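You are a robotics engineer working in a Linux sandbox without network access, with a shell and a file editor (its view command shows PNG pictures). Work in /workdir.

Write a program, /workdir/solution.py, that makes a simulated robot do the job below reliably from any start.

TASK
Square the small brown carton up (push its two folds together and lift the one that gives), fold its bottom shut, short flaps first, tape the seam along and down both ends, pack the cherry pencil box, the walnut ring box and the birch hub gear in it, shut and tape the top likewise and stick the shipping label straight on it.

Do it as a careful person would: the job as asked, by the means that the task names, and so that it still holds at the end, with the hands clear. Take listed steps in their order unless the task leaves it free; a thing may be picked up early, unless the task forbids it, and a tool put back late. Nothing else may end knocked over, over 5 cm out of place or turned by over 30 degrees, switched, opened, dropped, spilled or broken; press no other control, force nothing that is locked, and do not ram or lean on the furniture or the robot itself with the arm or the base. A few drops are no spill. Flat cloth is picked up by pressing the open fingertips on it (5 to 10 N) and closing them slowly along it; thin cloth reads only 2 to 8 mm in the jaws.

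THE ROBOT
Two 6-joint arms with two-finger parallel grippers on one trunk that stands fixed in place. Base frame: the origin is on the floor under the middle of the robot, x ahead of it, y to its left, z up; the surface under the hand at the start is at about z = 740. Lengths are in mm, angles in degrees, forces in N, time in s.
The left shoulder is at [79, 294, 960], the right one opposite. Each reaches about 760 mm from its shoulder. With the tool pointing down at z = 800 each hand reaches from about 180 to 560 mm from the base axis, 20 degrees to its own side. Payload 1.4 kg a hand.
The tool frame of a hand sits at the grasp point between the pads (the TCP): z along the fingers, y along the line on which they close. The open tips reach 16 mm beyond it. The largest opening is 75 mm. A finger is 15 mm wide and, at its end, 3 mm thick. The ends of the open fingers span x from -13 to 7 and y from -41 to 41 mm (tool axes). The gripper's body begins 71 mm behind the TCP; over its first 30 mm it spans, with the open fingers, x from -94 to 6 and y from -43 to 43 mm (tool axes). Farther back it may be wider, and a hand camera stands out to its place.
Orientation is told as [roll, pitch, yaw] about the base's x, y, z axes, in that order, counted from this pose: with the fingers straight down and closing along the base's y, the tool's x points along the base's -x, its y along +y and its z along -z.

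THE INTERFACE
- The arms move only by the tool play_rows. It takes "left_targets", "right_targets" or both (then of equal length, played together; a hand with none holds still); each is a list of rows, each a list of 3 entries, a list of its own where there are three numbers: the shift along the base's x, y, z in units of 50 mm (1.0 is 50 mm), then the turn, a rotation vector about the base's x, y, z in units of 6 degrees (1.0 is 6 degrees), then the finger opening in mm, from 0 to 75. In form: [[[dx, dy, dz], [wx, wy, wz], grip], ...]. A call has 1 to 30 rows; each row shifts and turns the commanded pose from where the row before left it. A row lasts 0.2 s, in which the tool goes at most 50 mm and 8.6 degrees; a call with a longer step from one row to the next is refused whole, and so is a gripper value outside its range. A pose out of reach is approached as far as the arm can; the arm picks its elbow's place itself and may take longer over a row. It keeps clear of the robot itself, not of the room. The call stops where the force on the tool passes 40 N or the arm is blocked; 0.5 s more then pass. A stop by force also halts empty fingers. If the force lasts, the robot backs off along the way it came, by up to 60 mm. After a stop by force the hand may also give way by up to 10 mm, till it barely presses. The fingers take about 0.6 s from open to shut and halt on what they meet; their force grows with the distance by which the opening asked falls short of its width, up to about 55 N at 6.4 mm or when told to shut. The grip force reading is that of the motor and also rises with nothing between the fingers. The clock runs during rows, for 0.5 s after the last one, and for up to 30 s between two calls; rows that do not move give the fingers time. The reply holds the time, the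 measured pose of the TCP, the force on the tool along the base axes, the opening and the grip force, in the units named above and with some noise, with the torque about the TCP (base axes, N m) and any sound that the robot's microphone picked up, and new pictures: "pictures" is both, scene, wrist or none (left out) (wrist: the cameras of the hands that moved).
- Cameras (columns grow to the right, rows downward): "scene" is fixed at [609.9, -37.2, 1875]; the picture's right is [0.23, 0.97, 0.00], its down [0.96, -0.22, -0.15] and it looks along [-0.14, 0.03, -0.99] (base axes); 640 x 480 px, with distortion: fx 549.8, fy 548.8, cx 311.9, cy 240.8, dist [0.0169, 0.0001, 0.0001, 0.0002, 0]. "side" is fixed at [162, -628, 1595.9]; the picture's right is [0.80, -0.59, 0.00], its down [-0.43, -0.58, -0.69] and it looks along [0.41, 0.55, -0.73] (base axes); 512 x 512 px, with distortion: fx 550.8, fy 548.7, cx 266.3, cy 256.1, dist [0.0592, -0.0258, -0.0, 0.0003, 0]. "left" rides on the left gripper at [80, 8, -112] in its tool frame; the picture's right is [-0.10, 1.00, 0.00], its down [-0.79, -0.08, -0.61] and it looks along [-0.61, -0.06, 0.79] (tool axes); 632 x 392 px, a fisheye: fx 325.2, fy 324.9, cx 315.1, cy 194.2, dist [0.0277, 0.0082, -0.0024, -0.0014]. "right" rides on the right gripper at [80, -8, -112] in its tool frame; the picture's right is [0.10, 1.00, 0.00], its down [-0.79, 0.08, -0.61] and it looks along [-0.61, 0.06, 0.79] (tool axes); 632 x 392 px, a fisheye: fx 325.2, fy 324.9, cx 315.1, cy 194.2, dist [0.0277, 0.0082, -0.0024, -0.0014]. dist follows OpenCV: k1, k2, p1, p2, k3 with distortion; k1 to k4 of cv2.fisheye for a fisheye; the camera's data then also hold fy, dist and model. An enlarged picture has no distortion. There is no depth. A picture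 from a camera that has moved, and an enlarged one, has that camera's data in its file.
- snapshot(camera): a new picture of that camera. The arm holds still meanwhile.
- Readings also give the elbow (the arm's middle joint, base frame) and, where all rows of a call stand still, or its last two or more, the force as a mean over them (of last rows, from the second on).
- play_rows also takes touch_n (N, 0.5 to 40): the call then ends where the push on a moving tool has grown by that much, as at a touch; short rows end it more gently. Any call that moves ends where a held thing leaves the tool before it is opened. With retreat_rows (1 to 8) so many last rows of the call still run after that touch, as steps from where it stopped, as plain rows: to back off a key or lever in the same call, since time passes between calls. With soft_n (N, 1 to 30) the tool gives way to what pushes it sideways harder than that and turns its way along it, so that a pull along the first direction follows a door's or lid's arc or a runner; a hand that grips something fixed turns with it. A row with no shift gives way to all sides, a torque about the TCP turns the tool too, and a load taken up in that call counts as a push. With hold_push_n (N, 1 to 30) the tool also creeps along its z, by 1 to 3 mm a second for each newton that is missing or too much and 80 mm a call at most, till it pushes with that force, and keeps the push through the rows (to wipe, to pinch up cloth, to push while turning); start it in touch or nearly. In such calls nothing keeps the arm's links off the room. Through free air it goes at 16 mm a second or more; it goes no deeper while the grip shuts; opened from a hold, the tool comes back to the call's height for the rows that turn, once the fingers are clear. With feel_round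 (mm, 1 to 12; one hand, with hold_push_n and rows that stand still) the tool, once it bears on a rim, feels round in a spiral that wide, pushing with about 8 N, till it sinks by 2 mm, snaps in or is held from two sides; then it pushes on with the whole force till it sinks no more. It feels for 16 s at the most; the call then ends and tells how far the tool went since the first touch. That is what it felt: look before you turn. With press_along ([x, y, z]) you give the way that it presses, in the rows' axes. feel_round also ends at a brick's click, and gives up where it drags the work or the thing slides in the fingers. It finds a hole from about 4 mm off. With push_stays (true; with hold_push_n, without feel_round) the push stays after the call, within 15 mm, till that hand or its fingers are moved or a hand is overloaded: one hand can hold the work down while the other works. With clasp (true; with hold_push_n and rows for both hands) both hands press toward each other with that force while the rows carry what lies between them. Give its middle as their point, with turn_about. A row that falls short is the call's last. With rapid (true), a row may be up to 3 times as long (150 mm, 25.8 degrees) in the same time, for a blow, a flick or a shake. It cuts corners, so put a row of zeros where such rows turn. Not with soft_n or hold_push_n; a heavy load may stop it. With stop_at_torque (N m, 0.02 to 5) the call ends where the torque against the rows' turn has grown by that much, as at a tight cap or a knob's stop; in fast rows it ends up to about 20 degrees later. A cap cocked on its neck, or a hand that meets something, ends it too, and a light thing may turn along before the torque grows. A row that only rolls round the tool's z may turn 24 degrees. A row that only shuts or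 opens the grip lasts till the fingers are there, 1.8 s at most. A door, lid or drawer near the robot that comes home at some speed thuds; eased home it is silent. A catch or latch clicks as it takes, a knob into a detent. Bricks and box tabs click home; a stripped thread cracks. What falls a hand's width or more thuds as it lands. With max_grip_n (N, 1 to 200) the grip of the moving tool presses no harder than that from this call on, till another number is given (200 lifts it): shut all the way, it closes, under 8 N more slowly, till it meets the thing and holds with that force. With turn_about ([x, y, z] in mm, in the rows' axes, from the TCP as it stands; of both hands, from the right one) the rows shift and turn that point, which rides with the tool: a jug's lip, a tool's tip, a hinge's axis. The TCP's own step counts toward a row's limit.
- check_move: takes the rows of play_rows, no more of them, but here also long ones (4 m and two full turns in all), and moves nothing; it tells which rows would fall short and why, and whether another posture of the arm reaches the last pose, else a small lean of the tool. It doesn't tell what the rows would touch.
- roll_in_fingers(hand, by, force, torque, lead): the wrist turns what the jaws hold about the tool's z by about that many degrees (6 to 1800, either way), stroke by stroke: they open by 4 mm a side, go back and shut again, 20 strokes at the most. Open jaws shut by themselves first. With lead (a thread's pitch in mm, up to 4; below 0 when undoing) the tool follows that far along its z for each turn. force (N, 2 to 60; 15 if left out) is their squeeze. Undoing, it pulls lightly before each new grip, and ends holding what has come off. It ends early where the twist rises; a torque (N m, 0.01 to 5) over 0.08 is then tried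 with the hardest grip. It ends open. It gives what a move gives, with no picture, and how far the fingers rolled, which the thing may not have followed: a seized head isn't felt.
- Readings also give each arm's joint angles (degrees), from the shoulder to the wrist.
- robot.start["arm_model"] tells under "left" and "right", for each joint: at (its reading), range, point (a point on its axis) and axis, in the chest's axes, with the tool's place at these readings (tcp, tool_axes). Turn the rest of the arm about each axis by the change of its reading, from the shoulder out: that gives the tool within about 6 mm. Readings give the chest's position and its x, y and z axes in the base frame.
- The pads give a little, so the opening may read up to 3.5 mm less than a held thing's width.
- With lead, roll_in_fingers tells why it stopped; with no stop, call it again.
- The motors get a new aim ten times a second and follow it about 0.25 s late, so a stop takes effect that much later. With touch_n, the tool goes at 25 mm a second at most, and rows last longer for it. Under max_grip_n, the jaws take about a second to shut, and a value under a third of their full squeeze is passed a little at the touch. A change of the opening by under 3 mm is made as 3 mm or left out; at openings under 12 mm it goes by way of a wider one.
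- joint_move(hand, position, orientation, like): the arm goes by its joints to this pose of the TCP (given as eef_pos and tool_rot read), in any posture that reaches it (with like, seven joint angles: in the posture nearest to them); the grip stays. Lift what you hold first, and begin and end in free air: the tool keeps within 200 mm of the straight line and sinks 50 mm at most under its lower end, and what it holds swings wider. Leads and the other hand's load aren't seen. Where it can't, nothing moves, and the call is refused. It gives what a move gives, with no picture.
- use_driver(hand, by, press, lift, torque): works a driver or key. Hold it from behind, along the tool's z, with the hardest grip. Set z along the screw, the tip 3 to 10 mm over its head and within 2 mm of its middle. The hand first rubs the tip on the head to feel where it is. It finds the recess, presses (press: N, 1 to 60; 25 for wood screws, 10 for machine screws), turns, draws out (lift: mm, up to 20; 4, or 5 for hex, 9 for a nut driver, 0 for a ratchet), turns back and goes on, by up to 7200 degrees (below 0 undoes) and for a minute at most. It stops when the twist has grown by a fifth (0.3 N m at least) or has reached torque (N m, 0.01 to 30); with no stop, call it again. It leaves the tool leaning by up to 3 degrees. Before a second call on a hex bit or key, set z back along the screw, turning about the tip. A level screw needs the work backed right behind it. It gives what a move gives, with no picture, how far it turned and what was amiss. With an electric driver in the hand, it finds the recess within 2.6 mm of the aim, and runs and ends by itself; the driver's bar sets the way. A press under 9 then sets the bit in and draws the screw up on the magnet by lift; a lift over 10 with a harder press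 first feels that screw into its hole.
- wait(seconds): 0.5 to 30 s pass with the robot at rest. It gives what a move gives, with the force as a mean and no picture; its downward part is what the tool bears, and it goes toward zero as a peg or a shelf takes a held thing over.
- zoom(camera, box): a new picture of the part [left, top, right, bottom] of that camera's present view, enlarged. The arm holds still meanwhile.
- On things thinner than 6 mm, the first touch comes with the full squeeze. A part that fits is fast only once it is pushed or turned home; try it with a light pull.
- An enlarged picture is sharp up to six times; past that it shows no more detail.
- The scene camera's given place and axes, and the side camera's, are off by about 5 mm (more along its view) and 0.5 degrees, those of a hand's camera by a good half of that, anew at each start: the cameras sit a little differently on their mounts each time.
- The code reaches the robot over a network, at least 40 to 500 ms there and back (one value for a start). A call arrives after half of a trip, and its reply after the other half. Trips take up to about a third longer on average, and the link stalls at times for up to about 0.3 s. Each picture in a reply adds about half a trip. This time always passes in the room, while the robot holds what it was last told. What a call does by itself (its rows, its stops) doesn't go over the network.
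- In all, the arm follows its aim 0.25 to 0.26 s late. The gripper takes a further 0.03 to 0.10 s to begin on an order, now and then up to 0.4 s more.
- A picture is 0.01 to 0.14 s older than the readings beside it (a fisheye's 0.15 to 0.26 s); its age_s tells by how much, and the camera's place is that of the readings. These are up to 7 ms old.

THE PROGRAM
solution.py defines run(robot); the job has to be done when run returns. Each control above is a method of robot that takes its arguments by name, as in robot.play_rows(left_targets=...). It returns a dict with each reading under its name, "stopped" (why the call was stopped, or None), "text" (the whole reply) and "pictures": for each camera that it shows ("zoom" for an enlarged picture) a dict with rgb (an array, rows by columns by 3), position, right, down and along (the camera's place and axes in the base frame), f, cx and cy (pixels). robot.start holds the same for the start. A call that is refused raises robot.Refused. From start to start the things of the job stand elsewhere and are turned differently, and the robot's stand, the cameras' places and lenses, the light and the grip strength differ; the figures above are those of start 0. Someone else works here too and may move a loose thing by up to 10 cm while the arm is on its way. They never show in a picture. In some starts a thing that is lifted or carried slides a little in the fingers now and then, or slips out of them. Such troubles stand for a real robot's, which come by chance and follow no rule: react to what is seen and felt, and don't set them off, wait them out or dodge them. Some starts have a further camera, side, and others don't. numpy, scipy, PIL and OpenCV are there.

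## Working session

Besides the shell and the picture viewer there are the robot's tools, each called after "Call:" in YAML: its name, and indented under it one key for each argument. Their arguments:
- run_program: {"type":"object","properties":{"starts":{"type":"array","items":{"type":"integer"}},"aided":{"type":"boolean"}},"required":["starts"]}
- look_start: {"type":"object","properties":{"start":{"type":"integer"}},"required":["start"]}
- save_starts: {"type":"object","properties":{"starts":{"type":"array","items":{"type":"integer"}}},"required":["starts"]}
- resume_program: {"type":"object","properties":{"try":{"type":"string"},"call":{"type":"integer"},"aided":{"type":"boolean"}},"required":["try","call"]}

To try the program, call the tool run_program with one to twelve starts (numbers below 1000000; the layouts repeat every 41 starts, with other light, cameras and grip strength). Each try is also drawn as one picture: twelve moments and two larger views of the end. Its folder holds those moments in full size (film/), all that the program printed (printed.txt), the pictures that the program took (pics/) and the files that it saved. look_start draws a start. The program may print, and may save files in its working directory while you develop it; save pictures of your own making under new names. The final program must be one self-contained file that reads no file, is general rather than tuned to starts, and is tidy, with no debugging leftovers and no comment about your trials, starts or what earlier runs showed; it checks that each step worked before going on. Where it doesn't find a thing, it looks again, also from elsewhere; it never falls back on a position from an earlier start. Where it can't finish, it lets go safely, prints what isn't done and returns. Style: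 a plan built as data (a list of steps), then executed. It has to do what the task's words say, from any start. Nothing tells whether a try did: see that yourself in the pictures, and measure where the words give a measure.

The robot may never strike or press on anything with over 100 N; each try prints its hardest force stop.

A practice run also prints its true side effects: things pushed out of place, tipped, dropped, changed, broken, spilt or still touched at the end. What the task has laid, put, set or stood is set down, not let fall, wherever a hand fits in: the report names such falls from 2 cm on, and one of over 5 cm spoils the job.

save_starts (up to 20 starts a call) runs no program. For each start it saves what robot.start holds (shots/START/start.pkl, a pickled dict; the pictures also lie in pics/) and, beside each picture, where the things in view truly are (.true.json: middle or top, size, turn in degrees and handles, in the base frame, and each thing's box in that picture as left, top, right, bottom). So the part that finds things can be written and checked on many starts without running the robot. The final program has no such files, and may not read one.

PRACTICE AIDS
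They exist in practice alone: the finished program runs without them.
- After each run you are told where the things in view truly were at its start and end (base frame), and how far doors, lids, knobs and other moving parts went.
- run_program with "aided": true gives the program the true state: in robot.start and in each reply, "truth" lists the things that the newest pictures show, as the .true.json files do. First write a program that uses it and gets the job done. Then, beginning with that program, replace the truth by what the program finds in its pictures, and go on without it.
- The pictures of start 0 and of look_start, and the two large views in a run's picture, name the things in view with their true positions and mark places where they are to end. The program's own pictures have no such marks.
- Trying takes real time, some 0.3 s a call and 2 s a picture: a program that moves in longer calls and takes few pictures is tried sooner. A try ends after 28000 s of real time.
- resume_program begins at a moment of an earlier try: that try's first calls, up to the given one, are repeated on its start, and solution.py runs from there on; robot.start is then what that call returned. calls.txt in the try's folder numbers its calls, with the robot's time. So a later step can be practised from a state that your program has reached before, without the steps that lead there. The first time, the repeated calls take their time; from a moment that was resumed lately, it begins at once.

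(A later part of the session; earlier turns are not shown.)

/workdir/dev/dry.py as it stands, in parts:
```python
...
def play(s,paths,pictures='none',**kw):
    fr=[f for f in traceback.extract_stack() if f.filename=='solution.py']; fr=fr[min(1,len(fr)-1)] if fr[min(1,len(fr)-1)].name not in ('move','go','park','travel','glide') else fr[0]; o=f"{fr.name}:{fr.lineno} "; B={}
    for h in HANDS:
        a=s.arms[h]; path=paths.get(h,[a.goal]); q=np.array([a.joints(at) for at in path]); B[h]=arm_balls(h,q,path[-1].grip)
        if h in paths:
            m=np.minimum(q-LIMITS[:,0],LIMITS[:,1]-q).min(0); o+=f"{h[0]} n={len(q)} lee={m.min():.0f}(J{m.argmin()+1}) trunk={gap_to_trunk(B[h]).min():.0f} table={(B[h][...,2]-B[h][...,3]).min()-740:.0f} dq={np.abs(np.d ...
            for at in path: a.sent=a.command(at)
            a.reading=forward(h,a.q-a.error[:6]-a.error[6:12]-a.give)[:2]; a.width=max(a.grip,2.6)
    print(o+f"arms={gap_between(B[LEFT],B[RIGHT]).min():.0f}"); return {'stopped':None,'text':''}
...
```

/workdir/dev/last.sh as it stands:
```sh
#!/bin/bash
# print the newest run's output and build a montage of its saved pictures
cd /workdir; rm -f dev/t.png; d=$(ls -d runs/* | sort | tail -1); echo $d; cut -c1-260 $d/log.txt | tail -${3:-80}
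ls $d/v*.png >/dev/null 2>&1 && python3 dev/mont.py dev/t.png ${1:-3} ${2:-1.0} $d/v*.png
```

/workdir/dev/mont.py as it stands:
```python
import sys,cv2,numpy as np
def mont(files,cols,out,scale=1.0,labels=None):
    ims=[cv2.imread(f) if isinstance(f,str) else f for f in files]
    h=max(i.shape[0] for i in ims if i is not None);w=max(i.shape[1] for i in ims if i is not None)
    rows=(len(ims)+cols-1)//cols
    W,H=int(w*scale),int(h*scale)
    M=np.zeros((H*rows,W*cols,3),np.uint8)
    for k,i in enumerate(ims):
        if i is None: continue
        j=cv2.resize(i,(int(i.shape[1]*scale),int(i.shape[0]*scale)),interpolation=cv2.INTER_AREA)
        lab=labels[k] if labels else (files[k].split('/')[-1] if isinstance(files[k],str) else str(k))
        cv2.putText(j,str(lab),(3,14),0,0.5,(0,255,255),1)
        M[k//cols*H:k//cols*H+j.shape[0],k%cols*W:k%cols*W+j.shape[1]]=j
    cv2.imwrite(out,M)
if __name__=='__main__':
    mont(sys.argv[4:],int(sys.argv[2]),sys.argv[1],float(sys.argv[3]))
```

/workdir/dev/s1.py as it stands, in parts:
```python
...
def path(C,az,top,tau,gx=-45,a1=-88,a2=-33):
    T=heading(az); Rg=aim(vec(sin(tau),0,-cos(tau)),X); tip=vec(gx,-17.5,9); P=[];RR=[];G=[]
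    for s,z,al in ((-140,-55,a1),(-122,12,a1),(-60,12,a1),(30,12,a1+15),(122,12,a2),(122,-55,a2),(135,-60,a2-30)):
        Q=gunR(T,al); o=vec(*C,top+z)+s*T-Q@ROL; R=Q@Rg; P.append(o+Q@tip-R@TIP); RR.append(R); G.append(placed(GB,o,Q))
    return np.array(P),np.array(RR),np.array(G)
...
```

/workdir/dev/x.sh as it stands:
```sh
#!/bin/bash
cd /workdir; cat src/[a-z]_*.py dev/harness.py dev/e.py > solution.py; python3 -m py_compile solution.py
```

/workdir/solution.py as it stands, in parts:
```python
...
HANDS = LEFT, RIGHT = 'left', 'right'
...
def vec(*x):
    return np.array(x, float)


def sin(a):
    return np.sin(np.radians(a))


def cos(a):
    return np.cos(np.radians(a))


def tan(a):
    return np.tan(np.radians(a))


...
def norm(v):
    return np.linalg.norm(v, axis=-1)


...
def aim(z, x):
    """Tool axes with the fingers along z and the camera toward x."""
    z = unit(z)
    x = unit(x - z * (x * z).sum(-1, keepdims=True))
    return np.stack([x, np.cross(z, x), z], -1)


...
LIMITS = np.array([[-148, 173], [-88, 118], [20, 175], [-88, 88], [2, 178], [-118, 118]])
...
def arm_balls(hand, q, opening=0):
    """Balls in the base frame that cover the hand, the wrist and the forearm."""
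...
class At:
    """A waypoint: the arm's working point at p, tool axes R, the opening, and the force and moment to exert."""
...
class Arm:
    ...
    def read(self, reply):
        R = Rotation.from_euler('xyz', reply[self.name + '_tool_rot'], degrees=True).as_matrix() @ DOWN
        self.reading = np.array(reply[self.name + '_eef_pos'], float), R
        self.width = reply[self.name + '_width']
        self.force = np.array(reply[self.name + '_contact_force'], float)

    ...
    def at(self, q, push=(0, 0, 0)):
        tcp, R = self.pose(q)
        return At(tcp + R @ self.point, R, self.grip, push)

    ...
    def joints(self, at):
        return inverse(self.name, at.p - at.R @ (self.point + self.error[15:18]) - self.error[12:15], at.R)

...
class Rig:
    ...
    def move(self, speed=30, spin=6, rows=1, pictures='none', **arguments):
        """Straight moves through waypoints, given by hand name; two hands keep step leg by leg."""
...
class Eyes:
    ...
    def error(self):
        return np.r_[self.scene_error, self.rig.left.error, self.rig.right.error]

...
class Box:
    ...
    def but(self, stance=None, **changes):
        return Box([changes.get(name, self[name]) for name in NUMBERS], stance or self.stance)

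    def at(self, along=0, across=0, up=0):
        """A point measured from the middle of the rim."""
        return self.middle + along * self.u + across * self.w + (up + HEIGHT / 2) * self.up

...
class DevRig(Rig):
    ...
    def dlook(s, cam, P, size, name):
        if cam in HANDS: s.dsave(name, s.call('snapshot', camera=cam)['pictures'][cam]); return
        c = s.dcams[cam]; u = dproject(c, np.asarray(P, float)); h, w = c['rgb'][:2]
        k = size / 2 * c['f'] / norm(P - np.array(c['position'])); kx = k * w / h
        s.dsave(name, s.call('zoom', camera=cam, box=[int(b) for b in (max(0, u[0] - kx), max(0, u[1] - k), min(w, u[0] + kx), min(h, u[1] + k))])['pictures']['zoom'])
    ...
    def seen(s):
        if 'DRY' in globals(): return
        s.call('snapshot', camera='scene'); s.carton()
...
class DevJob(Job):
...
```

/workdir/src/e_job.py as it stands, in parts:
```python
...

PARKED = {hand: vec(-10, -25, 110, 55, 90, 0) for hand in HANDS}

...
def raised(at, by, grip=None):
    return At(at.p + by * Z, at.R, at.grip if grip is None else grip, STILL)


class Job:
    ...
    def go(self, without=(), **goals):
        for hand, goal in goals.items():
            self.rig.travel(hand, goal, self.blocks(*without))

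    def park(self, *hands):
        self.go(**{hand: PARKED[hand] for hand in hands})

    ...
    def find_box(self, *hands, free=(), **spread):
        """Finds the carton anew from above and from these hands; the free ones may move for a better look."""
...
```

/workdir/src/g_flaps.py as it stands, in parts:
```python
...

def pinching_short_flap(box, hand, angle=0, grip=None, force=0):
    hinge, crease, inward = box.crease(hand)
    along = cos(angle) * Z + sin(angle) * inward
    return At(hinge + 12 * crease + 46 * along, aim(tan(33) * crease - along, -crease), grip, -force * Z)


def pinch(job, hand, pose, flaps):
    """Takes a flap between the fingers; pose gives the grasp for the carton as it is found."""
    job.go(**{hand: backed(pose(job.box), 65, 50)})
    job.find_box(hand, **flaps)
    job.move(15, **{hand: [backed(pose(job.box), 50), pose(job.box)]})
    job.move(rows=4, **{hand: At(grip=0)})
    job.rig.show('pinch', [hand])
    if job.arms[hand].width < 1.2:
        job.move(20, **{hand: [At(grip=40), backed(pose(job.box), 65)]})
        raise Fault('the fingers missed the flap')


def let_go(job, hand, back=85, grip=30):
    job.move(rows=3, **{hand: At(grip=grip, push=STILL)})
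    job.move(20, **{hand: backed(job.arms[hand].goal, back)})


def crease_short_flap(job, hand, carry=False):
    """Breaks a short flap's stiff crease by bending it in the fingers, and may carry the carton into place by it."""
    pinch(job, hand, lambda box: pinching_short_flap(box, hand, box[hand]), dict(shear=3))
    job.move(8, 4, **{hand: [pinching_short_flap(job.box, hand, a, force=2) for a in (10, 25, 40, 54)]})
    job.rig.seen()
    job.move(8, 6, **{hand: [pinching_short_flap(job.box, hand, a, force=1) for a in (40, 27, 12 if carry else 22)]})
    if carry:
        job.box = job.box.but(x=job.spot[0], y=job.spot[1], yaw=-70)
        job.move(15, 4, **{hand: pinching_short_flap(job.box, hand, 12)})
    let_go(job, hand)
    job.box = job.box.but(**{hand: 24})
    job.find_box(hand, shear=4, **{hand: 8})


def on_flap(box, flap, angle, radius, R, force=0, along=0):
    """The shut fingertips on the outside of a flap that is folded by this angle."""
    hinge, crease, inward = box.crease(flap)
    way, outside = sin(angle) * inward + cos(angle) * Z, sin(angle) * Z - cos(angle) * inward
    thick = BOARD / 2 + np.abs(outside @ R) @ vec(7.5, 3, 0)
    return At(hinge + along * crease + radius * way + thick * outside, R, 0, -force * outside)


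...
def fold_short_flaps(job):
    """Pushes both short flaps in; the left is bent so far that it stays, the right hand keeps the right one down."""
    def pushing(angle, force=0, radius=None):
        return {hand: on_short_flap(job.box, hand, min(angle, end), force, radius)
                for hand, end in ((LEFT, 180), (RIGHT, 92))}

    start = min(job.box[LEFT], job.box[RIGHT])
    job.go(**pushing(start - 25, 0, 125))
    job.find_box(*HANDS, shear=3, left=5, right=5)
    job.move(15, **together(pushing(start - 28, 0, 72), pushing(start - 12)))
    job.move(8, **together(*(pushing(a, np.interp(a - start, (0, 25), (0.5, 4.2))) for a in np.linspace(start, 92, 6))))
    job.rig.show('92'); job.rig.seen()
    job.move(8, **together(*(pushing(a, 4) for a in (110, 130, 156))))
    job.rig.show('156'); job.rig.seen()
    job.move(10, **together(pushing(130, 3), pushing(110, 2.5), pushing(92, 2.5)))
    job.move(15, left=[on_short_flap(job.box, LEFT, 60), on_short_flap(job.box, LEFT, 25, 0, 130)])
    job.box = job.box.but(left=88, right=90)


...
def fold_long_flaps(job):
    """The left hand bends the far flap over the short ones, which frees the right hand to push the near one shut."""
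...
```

```bash
cd /workdir; python3 - <<'EOF'
p='src/g_flaps.py'; s=open(p).read()
i=s.index("def pinching_short_flap("); j=s.index("def pinch(")
s=s[:i]+'''def pinching_short_flap(box, flap, angle=0, force=0):
    """The right hand's hold on either short flap."""
    hinge, crease, inward = box.crease(flap)
    along = cos(angle) * Z + sin(angle) * inward
    return At(hinge + 20 * crease + 46 * along, aim(tan(47 if flap == LEFT else 55) * crease - along, -crease), None, -force * Z)


'''+s[j:]
i=s.index("def crease_short_flap("); j=s.index("def on_flap(")
s=s[:i]+'''def crease_short_flap(job, flap, carry=False):
    """Breaks a short flap's stiff crease by bending it in the fingers; before that it may carry the carton into place."""
    job.park(LEFT)
    pinch(job, RIGHT, lambda box: pinching_short_flap(box, flap, box[flap]), dict(shear=3))
    if carry:
        start, job.box = job.box, job.box.but(x=job.spot[0], y=job.spot[1], yaw=-70)
        job.move(10, 3, right=[raised(pinching_short_flap(box, flap, -6), 12) for box in (start, job.box)])
        job.rig.seen()
        job.move(6, 3, right=pinching_short_flap(job.box, flap))
    job.move(8, 4, right=[pinching_short_flap(job.box, flap, a, force=2) for a in (10, 25, 40, 58)])
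    job.rig.seen()
    job.move(8, 6, right=[pinching_short_flap(job.box, flap, a, force=1) for a in (40, 27, 22)])
    let_go(job, RIGHT)
    job.box = job.box.but(**{flap: 24})


'''+s[j:]
s=s.replace("""    job.go(**pushing(start - 25, 0, 125))
""","""    job.go(**dict(reversed(pushing(start - 25, 0, 125).items())))
""")
s=s.replace("    job.find_box(hand, **flaps)\n","    job.find_box(hand, **flaps)\n")
s=s.replace("""lambda box: pinching_short_flap(box, flap, box[flap]), dict(shear=3))""","""lambda box: pinching_short_flap(box, flap, box[flap]), dict(shear=3, right=5))""")
open(p,'w').write(s)
p='src/e_job.py'; s=open(p).read()
s=s.replace("""        self.go(**{hand: PARKED[hand] for hand in hands})""","""        self.go(**{hand: PARKED for hand in hands if norm(self.arms[hand].q - PARKED) > 10})""").replace("PARKED = {hand: vec(-10, -25, 110, 55, 90, 0) for hand in HANDS}","PARKED = vec(-10, -25, 110, 55, 90, 0)")
open(p,'w').write(s)
p='dev/dry.py'; s=open(p).read()
s=s.replace("q=np.array([a.joints(at) for at in path]); B[h]=arm_balls(h,q,path[-1].grip)","q=np.array([a.joints(at) for at in path]); B[h]=arm_balls(h,q,path[-1].grip); q0=q-a.error[:6]").replace("np.minimum(q-LIMITS[:,0],LIMITS[:,1]-q)","np.minimum(q0-LIMITS[:,0],LIMITS[:,1]-q0)")
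open(p,'w').write(s)
EOF
cat > dev/d.sh <<'EOF'
#!/bin/bash
cd /workdir; dev/x.sh && python3 dev/dry.py $1 2>&1 | awk '{ if ($0 ~ /lee=-|lee=[0-7]\(|trunk=-|trunk=1?[0-9] |arms=-|arms=[12]?[0-9]$/ || $0 !~ /lee=/) print }' | tail -25
EOF
chmod +x dev/d.sh
cat > dev/e.py <<'EOF'
def exp(robot):
    j = DevJob(robot, ('047_start22', 62))
    crease_short_flap(j, RIGHT, True); crease_short_flap(j, LEFT); fold_short_flaps(j); fold_long_flaps(j); j.rig.dlook('scene', j.box.at(), 450, 'end')
EOF
dev/d.sh; grep -n "job.go(\*\*dict(rev\|job.move(8, \*\*braced" solution.py
```

```text
fold_long_flaps:1091 r n=21 lee=4(J4) trunk=130 table=209 dq=9 | arms=137
1054:    job.go(**dict(reversed(pushing(start - 25, 0, 125).items())))
1096:        job.move(8, **braced([on_near_flap(box, a, np.interp(a, (0, 25), (1, 6.5))) for a in angles], hold))
```

Call:
resume_program:
  try: "047_start22"
  call: 62
  aided: true

```text
start 22: the program ran to its end; ended at 212 s after 57 calls; force stops 0; side effects: order carton back bottom is still touched; order carton front bottom is still touched; picture: runs/048_start22/film.png
truly, at the start (base frame, mm): small brown carton middle [445.0, 52.0, 742.0], turned -90.0 degrees; cherry pencil box middle [417.0, 385.0, 757.0], turned -13.0 degrees; small brown carton inside top [400.0, 52.0, 818.0], turned -90.0 degrees; walnut ring box middle [461.0, 268.0, 760.0], turned 17.0 degrees; birch hub gear middle [591.0, 228.0, 754.0], turned -50.0 degrees; shipping label middle [590.0, -333.0, 815.0], turned -90.0 degrees; small brown carton back bottom flap middle [356.0, -98.0, 751.0], turned to 0.0 degrees (shut 90.0, open 0.0); small brown carton right bottom flap middle [360.0, -133.0, 744.0], turned to -0.0 degrees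 (shut 90.0, open 0.0); small brown carton front bottom flap middle [356.0, 52.0, 742.0], turned to 0.0 degrees (shut 90.0, open 0.0); small brown carton back wall middle [445.0, -98.0, 751.0], turned to 178.0 degrees (shut 90.0, open 0.0); small brown carton left bottom flap middle [360.0, 87.0, 748.0], turned to 0.0 degrees (shut 90.0, open 0.0); small brown carton right wall middle [445.0, -133.0, 744.0], turned to 2.0 degrees (shut 90.0, open 0.0); small brown carton left wall middle [445.0, 87.0, 748.0], turned to 2.0 degrees (shut 90.0, open 0.0); small brown carton back top flap middle [534.0, -98.0, 751.0], turned to 0.0 degrees (shut 90.0, open 0.0); small brown carton right top flap middle [530.0, -133.0, 744.0], turned to -0.0 degrees (shut 90.0, open 0.0); small brown carton front top flap middle [534.0, 52.0, 742.0], turned to 0.0 degrees (shut 90.0, open 0.0)
truly, at the end (base frame, mm): small brown carton middle [332.0, -28.0, 866.0], turned -60.0 degrees; cherry pencil box middle [417.0, 385.0, 757.0], turned -13.0 degrees; small brown carton inside top [399.0, 10.0, 911.0], turned -60.0 degrees; walnut ring box middle [461.0, 268.0, 760.0], turned 17.0 degrees; birch hub gear middle [591.0, 228.0, 754.0], turned -50.0 degrees; shipping label middle [590.0, -333.0, 815.0], turned -90.0 degrees; small brown carton front bottom flap middle [365.0, -9.0, 917.0], turned to 90.3 degrees (shut 90.0, open 0.0); small brown carton left bottom flap middle [363.0, 76.0, 913.0], turned to 90.1 degrees (shut 90.0, open 0.0); small brown carton back bottom flap middle [442.0, 37.0, 944.0], turned to 44.7 degrees (shut 90.0, open 0.0); small brown carton right bottom flap middle [435.0, -53.0, 913.0], turned to 90.0 degrees (shut 90.0, open 0.0); small brown carton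 left wall middle [343.0, 108.0, 866.0], turned to 90.7 degrees (shut 90.0, open 0.0); small brown carton back wall middle [465.0, 50.0, 866.0], turned to 89.4 degrees (shut 90.0, open 0.0); small brown carton right wall middle [454.0, -86.0, 866.0], turned to 90.7 degrees (shut 90.0, open 0.0); small brown carton front top flap middle [332.0, -28.0, 778.0], turned to -1.0 degrees (shut 90.0, open 0.0); small brown carton left top flap middle [343.0, 109.0, 781.0], turned to -1.3 degrees (shut 90.0, open 0.0); small brown carton back top flap middle [464.0, 50.0, 778.0], turned to 1.9 degrees (shut 90.0, open 0.0)
truly, parts that move: small brown carton back bottom flap turns from 90 (shut) to 0 (open) degrees: 0 at the start, -10 to 45.1 on the way, 44.7 at the end; small brown carton right bottom flap turns from 90 (shut) to 0 (open) degrees: -0 at the start, -5.6 to 99.8 on the way, 90 at the end; small brown carton front bottom flap turns from 90 (shut) to 0 (open) degrees: 0 at the start, -1.5 to 90.3 on the way, 90.3 at the end; small brown carton back wall turns from 90 (shut) to 0 (open) degrees: 178 at the start, 87.2 to 178 on the way, 89.4 at the end; small brown carton left bottom flap turns from 90 (shut) to 0 (open) degrees: 0 at the start, 0 to 165.7 on the way, 90.1 at the end; small brown carton right wall turns from 90 (shut) to 0 (open) degrees: 2 at the start, 2 to 92.8 on the way, 90.7 at the end; small brown carton left wall turns from 90 (shut) to 0 (open) degrees: 2 at the start, 2 to 92.8 on the way, 90.7 at the end; small brown carton back top flap turns from 90 (shut) to 0 (open) degrees: 0 at the start, -0.6 to 1.9 on the way, 1.9 at the end
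```

```bash
cd /workdir; dev/last.sh 5 0.55
```

```text
runs/048_start22
[66] fit True [397.7  -2.5 -96.3  92.7   1.4   0.4   0.8  -4. ] d=[ 0.1  0.1  0.  -0.1] cnt=[[244, 227], [92, 64]] |s|=2.8 err [-4.6  0.4  0.5] -0.3 tips [0.3 0.1 0. ] [1.  5.2 4.8]
    C [326.0, 2.0, 866.0] yaw -96.0 tilt 90 bbf=-4 fbf=1 lbf=2 rbf=1 btf=1 ftf=0 rtf=1 bw=87 lw=93 rw=93
[68] pinch t=124.2
    r p=[ 405.4 -113.9  959.5] e=[-0.1  0.4  0.5] er=[0.3 0.1 0.2] F=[2.9 2.6 0.7] w=2.5 q=[ 41  -2 124  12 125  29]
    C [335.0, -21.0, 875.0] yaw -62.0 tilt 91 bbf=-4 fbf=1 lbf=1 rbf=-6 btf=1 ftf=0 rtf=1 bw=95 lw=85 rw=85
    C [340.0, -7.0, 872.0] yaw -52.0 tilt 86 bbf=-10 fbf=7 lbf=1 rbf=49 btf=1 ftf=-7 rtf=1 bw=101 lw=79 rw=79
[79] fit True [401.4   9.1 -58.9  82.2   1.7  21.7   1.   -6. ] d=[-18.6  -5.9  11.1 -10.5] cnt=[[222, 217], [75, 70]] |s|=4.3 err [-4.8 -0.4  0.5] 0.1 tips [0.2 0.3 0. ] [-2.8 -0.4 -4.6]
    C [336.0, -21.0, 866.0] yaw -59.0 tilt 90 bbf=-6 fbf=1 lbf=1 rbf=21 btf=1 ftf=1 ltf=-1 bw=98 lw=82 rw=82
[81] pinch t=146.4
    r p=[362.2 112.6 956.8] e=[-0.7  1.3 -2.2] er=[0.1 0.4 0.1] F=[ 0.4  0.7 -0.7] w=2.5 q=[ 60  25  87  26 115  28]
    C [339.0, -24.0, 869.0] yaw -65.0 tilt 86 bbf=-6 fbf=2 lbf=53 rbf=21 btf=1 ftf=-3 ltf=-1 bw=91 lw=89 rw=89
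[91] fit True [395.7  10.1 -60.2  83.6  24.   24.3  -0.5  -6.3] d=[-5.7  0.9 -1.3  1.4] cnt=[[258, 251], [136, 122], [121, 114]] |s|=2.4 err [-4.5 -0.5  0.5] 0.8 tips [-1.9  0.7 -2.3] [-0.7  2.8  0.4]
    C [330.0, -20.0, 866.0] yaw -61.0 tilt 90 bbf=-6 fbf=-0 lbf=23 rbf=21 btf=1 ltf=-1 rtf=1 bw=96 lw=84 rw=84
[93] 92 t=172.6
    l p=[366.3  47.4 913. ] e=[ 1.1 -2.4 -4. ] er=[ 0.3  0.2 -0.3] F=[-0.4 -1.7  4.2] w=0.0 q=[ 38   3 118  26  80 -28]
    r p=[417.6 -33.4 915.9] e=[ 5.2  2.3 -1.4] er=[ 0.5 -1.   0.6] F=[1.  1.1 4.9] w=0.0 q=[ 29  28  85  54  56 -84]
    C [325.0, -25.0, 866.0] yaw -63.0 tilt 90 bbf=-6 fbf=-2 lbf=100 rbf=98 ftf=3 ltf=-1 rtf=1 bw=92 lw=88 rw=88
[95] 156 t=175.7
    l p=[350.9  78.6 858.9] e=[-2.8  2.3 -1.1] er=[0.3 0.9 0.2] F=[-1.5  0.3  0.5] w=0.0 q=[ 39  16 110  39  87 -28]
    r p=[413.9 -34.2 915.4] e=[ 1.5  1.5 -1.9] er=[-0.1 -0.4  0.6] F=[3.7 2.5 2.8] w=0.0 q=[ 29  28  85  54  56 -84]
    C [323.0, -25.0, 866.0] yaw -63.0 tilt 90 bbf=-6 fbf=-1 lbf=166 rbf=100 btf=-1 ltf=-1 rtf=1 bw=90 lw=90 rw=90
[101] fit True [384.6  10.3 -62.4  89.1  87.8  90.3  -1.8  -5.8] d=[-11.1   0.2  -2.1   5.5] cnt=[[242, 227], [150, 130]] |s|=3.4 err [-4.7  1.8  0.5] 0.6 tips [ 0.6 -2.   1.6] [ 0.  -0.1 -0. ]
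    C [321.0, -26.0, 866.0] yaw -63.0 tilt 90 bbf=-6 fbf=-1 lbf=90 rbf=99 btf=-1 ftf=3 rtf=1 bw=90 lw=90 rw=90
[103] pinch t=189.9
    l p=[417.7 119.8 964.3] e=[-0.9 -0.7 -0.5] er=[-0.1  0.4 -0.4] F=[4.  1.  1.3] w=2.8 q=[  9  -2 125  13  44 -30]
[104] far t=193.4
    l p=[383.4 101.7 952.2] e=[-1.5 -1.1  0.7] er=[-0.2  0.5 -0.5] F=[-0.5  2.3  4.7] w=2.8 q=[ 33 -20 158 -26  83 -51]
    r p=[410.2 -37.8 915.8] e=[-2.3 -2.  -1.5] er=[-0.1  1.   0.1] F=[3.5 1.1 1.7] w=0.0 q=[ 29  28  85  54  56 -84]
    C [323.0, -28.0, 866.0] yaw -63.0 tilt 90 bbf=44 fbf=-1 lbf=90 rbf=99 ftf=1 ltf=-1 rtf=1 bw=89 lw=91 rw=91
[109] fit True [386.7  10.5 -62.2  89.4  87.6  85.6  -1.5  44.8] d=[2.1 0.3 0.2 0.3] cnt=[[211, 192], [146, 99]] |s|=3.5 err [-6.3  2.5  0.5] -0.2 tips [-0.6  0.2 -0.1] [-1.6 -1.4 -0.8]
    C [325.0, -27.0, 866.0] yaw -62.0 tilt 90 bbf=44 fbf=-1 lbf=90 rbf=86 btf=1 ftf=-0 ltf=-1 bw=90 lw=90 rw=90
[111] near 25 t=205.5
    l p=[391.5 105.  956.6] e=[6.6 2.3 5.1] er=[ 0.2 -2.   1.4] F=[3.1 3.5 2.2] w=2.8 q=[ 33 -20 158 -27  83 -51]
    r p=[333.9 -18.9 975.3] e=[-4.2 -4.7 -6.5] er=[-1.1  1.4 -0. ] F=[-9.2 -4.7  1.3] w=0.0 q=[ 32  10 101  40  60  19]
    C [331.0, -30.0, 867.0] yaw -61.0 tilt 90 bbf=45 fbf=26 lbf=90 rbf=86 btf=1 ftf=-0 ltf=-1 bw=89 lw=91 rw=91
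[113] near 50 t=207.6
    l p=[388.5 104.7 956.7] e=[3.7 2.  5.2] er=[ 0.3 -1.6  0.8] F=[ 6.7 -2.4 -0.3] w=2.8 q=[ 33 -20 158 -27  83 -51]
    r p=[357.   -4.1 957.2] e=[-4.8 -2.5 -7.4] er=[-1.   1.7  0.1] F=[-3.6 -1.6  5.7] w=0.0 q=[ 32  14 100  33  61  21]
    C [330.0, -29.0, 866.0] yaw -61.0 tilt 90 bbf=45 fbf=55 lbf=90 rbf=88 btf=0 ftf=1 ltf=-1 bw=89 lw=91 rw=91
[115] near 75 t=209.4
    l p=[388.3 105.6 955.4] e=[3.5 2.8 3.9] er=[ 0.3 -1.2  0.6] F=[ 2.1 -1.2  1.6] w=2.8 q=[ 33 -20 158 -27  83 -51]
    r p=[369.5   4.1 932. ] e=[-6.3 -1.5 -6.7] er=[-0.7  1.8  0.3] F=[-1.2 -2.1  6.5] w=0.0 q=[ 32  17 104  24  62  22]
    C [330.0, -29.0, 866.0] yaw -61.0 tilt 90 bbf=45 fbf=85 lbf=90 rbf=90 btf=0 ftf=1 ltf=-1 bw=89 lw=91 rw=91
[117] near 93 t=211.3
    l p=[387.2 103.6 954.1] e=[2.4 0.9 2.6] er=[ 0.2 -1.   0.2] F=[1.7 3.  1.2] w=2.8 q=[ 33 -20 158 -27  83 -51]
    r p=[373.7   6.8 927.8] e=[-5.4 -0.6  7.8] er=[0.7 2.1 0.4] F=[ 0.4 -5.4 18.3] w=0.0 q=[ 32  18 107  18  62  23]
    C [332.0, -28.0, 866.0] yaw -60.0 tilt 90 bbf=45 fbf=90 lbf=90 rbf=90 btf=2 ftf=-1 ltf=-1 bw=89 lw=91 rw=91
```

```bash
cd /workdir; cat dev/s1.py dev/s4.py dev/s6.py; ls runs/02[0-2]*/; awk '/^def exp|^def run/{f=1} f' runs/021_start22/solution.py | tail -30
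```

```text
import sys; sys.path.insert(0,'/workdir/src')
from a_geom import *
np.set_printoptions(precision=0,suppress=True,linewidth=200)
GB=np.array([(x,-17.5,29,19) for x in (-137,-110,-80,-50)]+[(36+30*cos(a),8.5+30*sin(a),31,28) for a in range(0,360,60)]+[(141.5,-50.5,z,13) for z in (14,31,48)]+[(110,-25,10,22)])
ROL=vec(141.5,-50.5,31)
def gunR(T,al):
    x=-cos(al)*T+sin(al)*Z; z=np.cross(-T,Z); return np.c_[x,np.cross(z,x),z]
def path(C,az,top,tau,gx=-45,a1=-88,a2=-33):
    T=heading(az); Rg=aim(vec(sin(tau),0,-cos(tau)),X); tip=vec(gx,-17.5,9); P=[];RR=[];G=[]
    for s,z,al in ((-140,-55,a1),(-122,12,a1),(-60,12,a1),(30,12,a1+15),(122,12,a2),(122,-55,a2),(135,-60,a2-30)):
        Q=gunR(T,al); o=vec(*C,top+z)+s*T-Q@ROL; R=Q@Rg; P.append(o+Q@tip-R@TIP); RR.append(R); G.append(placed(GB,o,Q))
    return np.array(P),np.array(RR),np.array(G)
if __name__=='__main__':
 for az in (105,120,135,150,165,180):
  res=[]
  for tau in (0,10,20,25):
   for cx in range(340,600,20):
    for cy in range(-250,200,25):
        r=[];M=[]
        for top in (917,841):
            P,R,G=path((cx,cy),az,top,tau); q=inverse(RIGHT,P,R); B=np.concatenate([arm_balls(RIGHT,q,22),G],1)
            r+=[leeway(q).min(),gap_to_trunk(B).min()/2]; M.append(np.minimum(q-LIMITS[:,0],LIMITS[:,1]-q).min(0))
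        res.append((min(r),tau,cx,cy,np.min(M,0),np.array(r)))
  res.sort(key=lambda r:-r[0]); print(az,'n>8:',sum(r[0]>8 for r in res if r[1]==20))
  for r in res[:3]: print('   ',round(r[0]),*r[1:])
  for r in [r for r in res if r[3]>=-25][:2]: print('   y>=-25',round(r[0]),*r[1:])
import sys; sys.path.insert(0,'/workdir/dev')
from s1 import *
import itertools
def lee(h,p,R,op=0):
    p=np.asarray(p); R=np.asarray(R); q=inverse(h,p-R@TIP,R); return min(leeway(q).min(), gap_to_trunk(arm_balls(h,q,op)).min()/2)
def tp(C,az,top,tau,gx=-45,ae=-95):
    T=heading(az); Rg=aim(vec(sin(tau),0,-cos(tau)),X); tip=vec(gx,-17.5,9); P=[];RR=[];G=[]
    for s,z,al in ((-140,-55,-88),(-122,12,-88),(0,12,-88),(122,12,-88),(170,-50,ae)):
        Q=gunR(T,al); o=vec(*C,top+z)+s*T-Q@ROL; R=Q@Rg; P.append(o+Q@tip); RR.append(R); G.append(placed(GB,o,Q))
    return np.array(P),np.array(RR),np.array(G)
def tape(C,yaw):
    best=-99
    for tau in (10,20):
        r=[]
        for top in (917,844):
            P,R,G=tp(C,yaw+180,top,tau); r+=[lee(RIGHT,P,R,22),gap_to_trunk(G).min()/2]
        best=max(best,min(r))
    return best
def shorts(C,yaw):
    u=heading(yaw); w=np.cross(Z,u); out=99
    for H in (913,840):
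      for h in HANDS:
        n=SIDE[h]*u
        for phi,lam,mus in ((-15,25,(0,15,30,45)),(45,36,(0,10,20,30)),(90,40,(0,10,20)),(135,22,(-5,0,5,10))):
            out=min(out,max(lee(h,vec(*C,H)-110*n+66*(sin(phi)*n+cos(phi)*Z),aim(np.tan(np.radians(lam))*n+np.tan(np.radians(mu))*w-Z,-n)) for mu in mus))
    return out
def longs(C,yaw):
    u=heading(yaw); w=np.cross(Z,u); out=99
    for H in (917,844):
      for h in HANDS:
        n=-SIDE[h]*w
        out=min(out,max(min(lee(h,vec(*C,H)-75*n+66*(sin(phi)*n+cos(phi)*Z),aim(np.tan(np.radians(lam))*n+np.tan(np.radians(mu))*u-Z,-n if h==RIGHT else -u)) for phi in (-15,45,90)) for lam in ((10,20,30) if h==LEFT else (30,45,55)) for mu in (-30,-15,0,15,30,45,55)))
    return out
if __name__=='__main__':
  for yaw in (-105,-90,-75,-60,-50,-40,-30):
    print('yaw',yaw)
    for cx in (380,410,440,470):
        print('  ',cx,' | '.join('%3.0f %3.0f %3.0f'%(tape((cx,cy),yaw),shorts((cx,cy),yaw),longs((cx,cy),yaw)) for cy in (-90,-60,-30,0,30,60)))
exec(open('/workdir/src/a_geom.py').read()); exec(open('/workdir/src/b_rig.py').read()); exec(open('/workdir/src/d_steps.py').read())
np.set_printoptions(precision=0,suppress=True,linewidth=200)
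def pin(box,angle,lam,cam,back=0,u=-82,r=50):
    along=cos(angle)*Z-sin(angle)*box.w
    R=aim(sin(lam)*box.u-cos(lam)*along,cam*along)
    return At(box.at(u,WIDTH/2+1.5)+r*along-back*R[:,2],R)
def rail(at):
    return np.array([[*(at.p+at.R@(vec(x,y,z)-TIP)),0] for x in np.linspace(-94,6,8) for y in (-43,0,43) for z in (-71,-101)])
for roll in (42,50):
 for lam in (30,40,50,60):
  for u in (-70,-90):
   for cam in (-1,1):
    o=f'roll{roll} lam{lam} u{u} cam{cam}: '
    for h in (917,844):
      for yaw in (-62,-72,-82):
        B=Box(vec(420,15,h),yaw); ax=np.c_[B.u,B.w,Z]
        ats=[pin(B,0,lam,cam,60,u)]+[pin(B,a,lam,cam,0,u) for a in np.linspace(0,roll,6)]
        q=np.array([inverse(LEFT,a.p-a.R@TIP,a.R) for a in ats]); bl=arm_balls(LEFT,q,3)
        m=np.minimum(q-LIMITS[:,0],LIMITS[:,1]-q).min(0)
        o+=f' {m.min():3.0f}(J{m.argmin()+1})'
    allb=np.vstack([bl[-1],rail(ats[-1])])
    body=gap_to_box(allb[4:],(-112,-78,-177),(112,78,0),B.c,ax).min()
    near=min(gap_to_box(allb,(-110,-2,0),(110,2,76),B.at(0,-76.5),ax@turn(-a*X)).min() for a in range(0,91,10))
    print(o,f'body={body:.0f} near={near:.0f} trunk={gap_to_trunk(bl).min():.0f}')
runs/020_start22/:
calls.txt
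film
film.png
log.txt
pics
printed.txt
solution.py
states.pkl
v031_fork.pkl
v031_fork.png
v033_press.pkl
v033_press.png
v036_leftaway.pkl
v036_leftaway.png
v039_f45.pkl
v039_f45.png
v041_back.pkl
v041_back.png
v043_f95.pkl
v043_f95.png
v045_back.pkl
v045_back.png
v047_f125.pkl
v047_f125.png
v049_back.pkl
v049_back.png

runs/021_start22/:
calls.txt
film
film.png
log.txt
pics
printed.txt
solution.py
states.pkl
v002_over.pkl
v002_over.png
v005_grip.pkl
v005_grip.png
v008_up.pkl
v008_up.png
v009_up.pkl
v009_up.png
v010_up.pkl
v010_up.png

runs/022_start22/:
calls.txt
film
film.png
log.txt
pics
printed.txt
solution.py
states.pkl
v010_pre.pkl
v010_pre.png
v013_press.pkl
v013_press.png
v015_roll.pkl
v015_roll.png
v017_roll.pkl
v017_roll.png
v018_s.pkl
v018_s.png
def run(robot):
    b = Bot(robot); Z=A(0,0,1); O=0*Z
    G=A(436.4,-448,740); yaw=8.5
    def g(x,y,z): return G+Rz(yaw)@A(x,y,z)
    R=rpy(0,-35,yaw)
    b.play({'right': b.via('right', (g(-60,-17.5,160),R,60), (g(-60,-17.5,70),), off=TIP)}); b.show('over',['right'],True)
    b.snap('right','over')
    b.go('right', g(-60,-17.5,8), off=TIP, v=15); b.show('down',['right'])
    b.go('right', g=0, n=4); b.show('grip',['right'])
    b.snap('right','grip')
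    b.go('right', g(-60,-17.5,108), off=TIP, v=15); b.hold(['right'],3); b.show('up',['right'],True); print(b.rd['right_moment'])
    b.snap('right','up'); b.look('scene', g(0,0,130), 350, 'up'); print(b.truth().keys()); print([v for k,v in b.truth().items() if 'tape' in k])
    b.look('side', g(80,0,130), 250, 'up')
```

```bash
cd /workdir; python3 dev/mont.py dev/t.png 3 1.0 runs/021_start22/v002_over.png runs/021_start22/v009_up.png runs/021_start22/v010_up.png runs/022_start22/v013_press.png runs/022_start22/v017_roll.png runs/022_start22/v018_s.png; cat runs/021_start22/log.txt | tail -8 | cut -c1-900
```

```text
    r tip=[ 374.7 -473.4  747. ] e=[-4.7  0.7 -0.8] er=[ 0.8  1.  -0.2] F=[-3.1, 0.4, 8.5] w=74.7 g=0.1
[4] grip t=8.7
    r tip=[ 379.  -475.5  746.9] e=[-0.6 -1.4 -1.1] er=[ 0.  -0.1  0.4] F=[-0.2, 0.1, 5.2] w=21.7 g=53.0
[7] up t=12.7
    r tip=[ 364.3 -469.1  833.7] e=[-14.5   4.8 -13.6] er=[ 1.6  4.2 -0.3] F=[0.7, 0.3, -6.5] w=21.7 g=53.0 q=[-37  11 126  21  67 -40] eq=[-0.3  1.5  0.1  2.9  1.  -0.6]
[-0.13, 0.3, 0.02]
dict_keys(['small brown carton', 'cherry pencil box', 'inside', 'walnut ring box', 'birch hub gear', 'shipping label', 'red tape gun', 'label feeder', 'walnut divider', 'right bottom flap', 'divider stand', 'right wall', 'back bottom flap', 'right top flap', 'back wall', 'back top flap'])
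[{'name': 'red tape gun', 'centre': [427.0, -444.0, 852.0], 'size': [307.0, 125.0, 58.0], 'yaw': 6.0, 'tilt': 7, 'foot_top_z': [806.0, 897.0], 'handles': [[336.0, -471.0, 857.0]]}]
```

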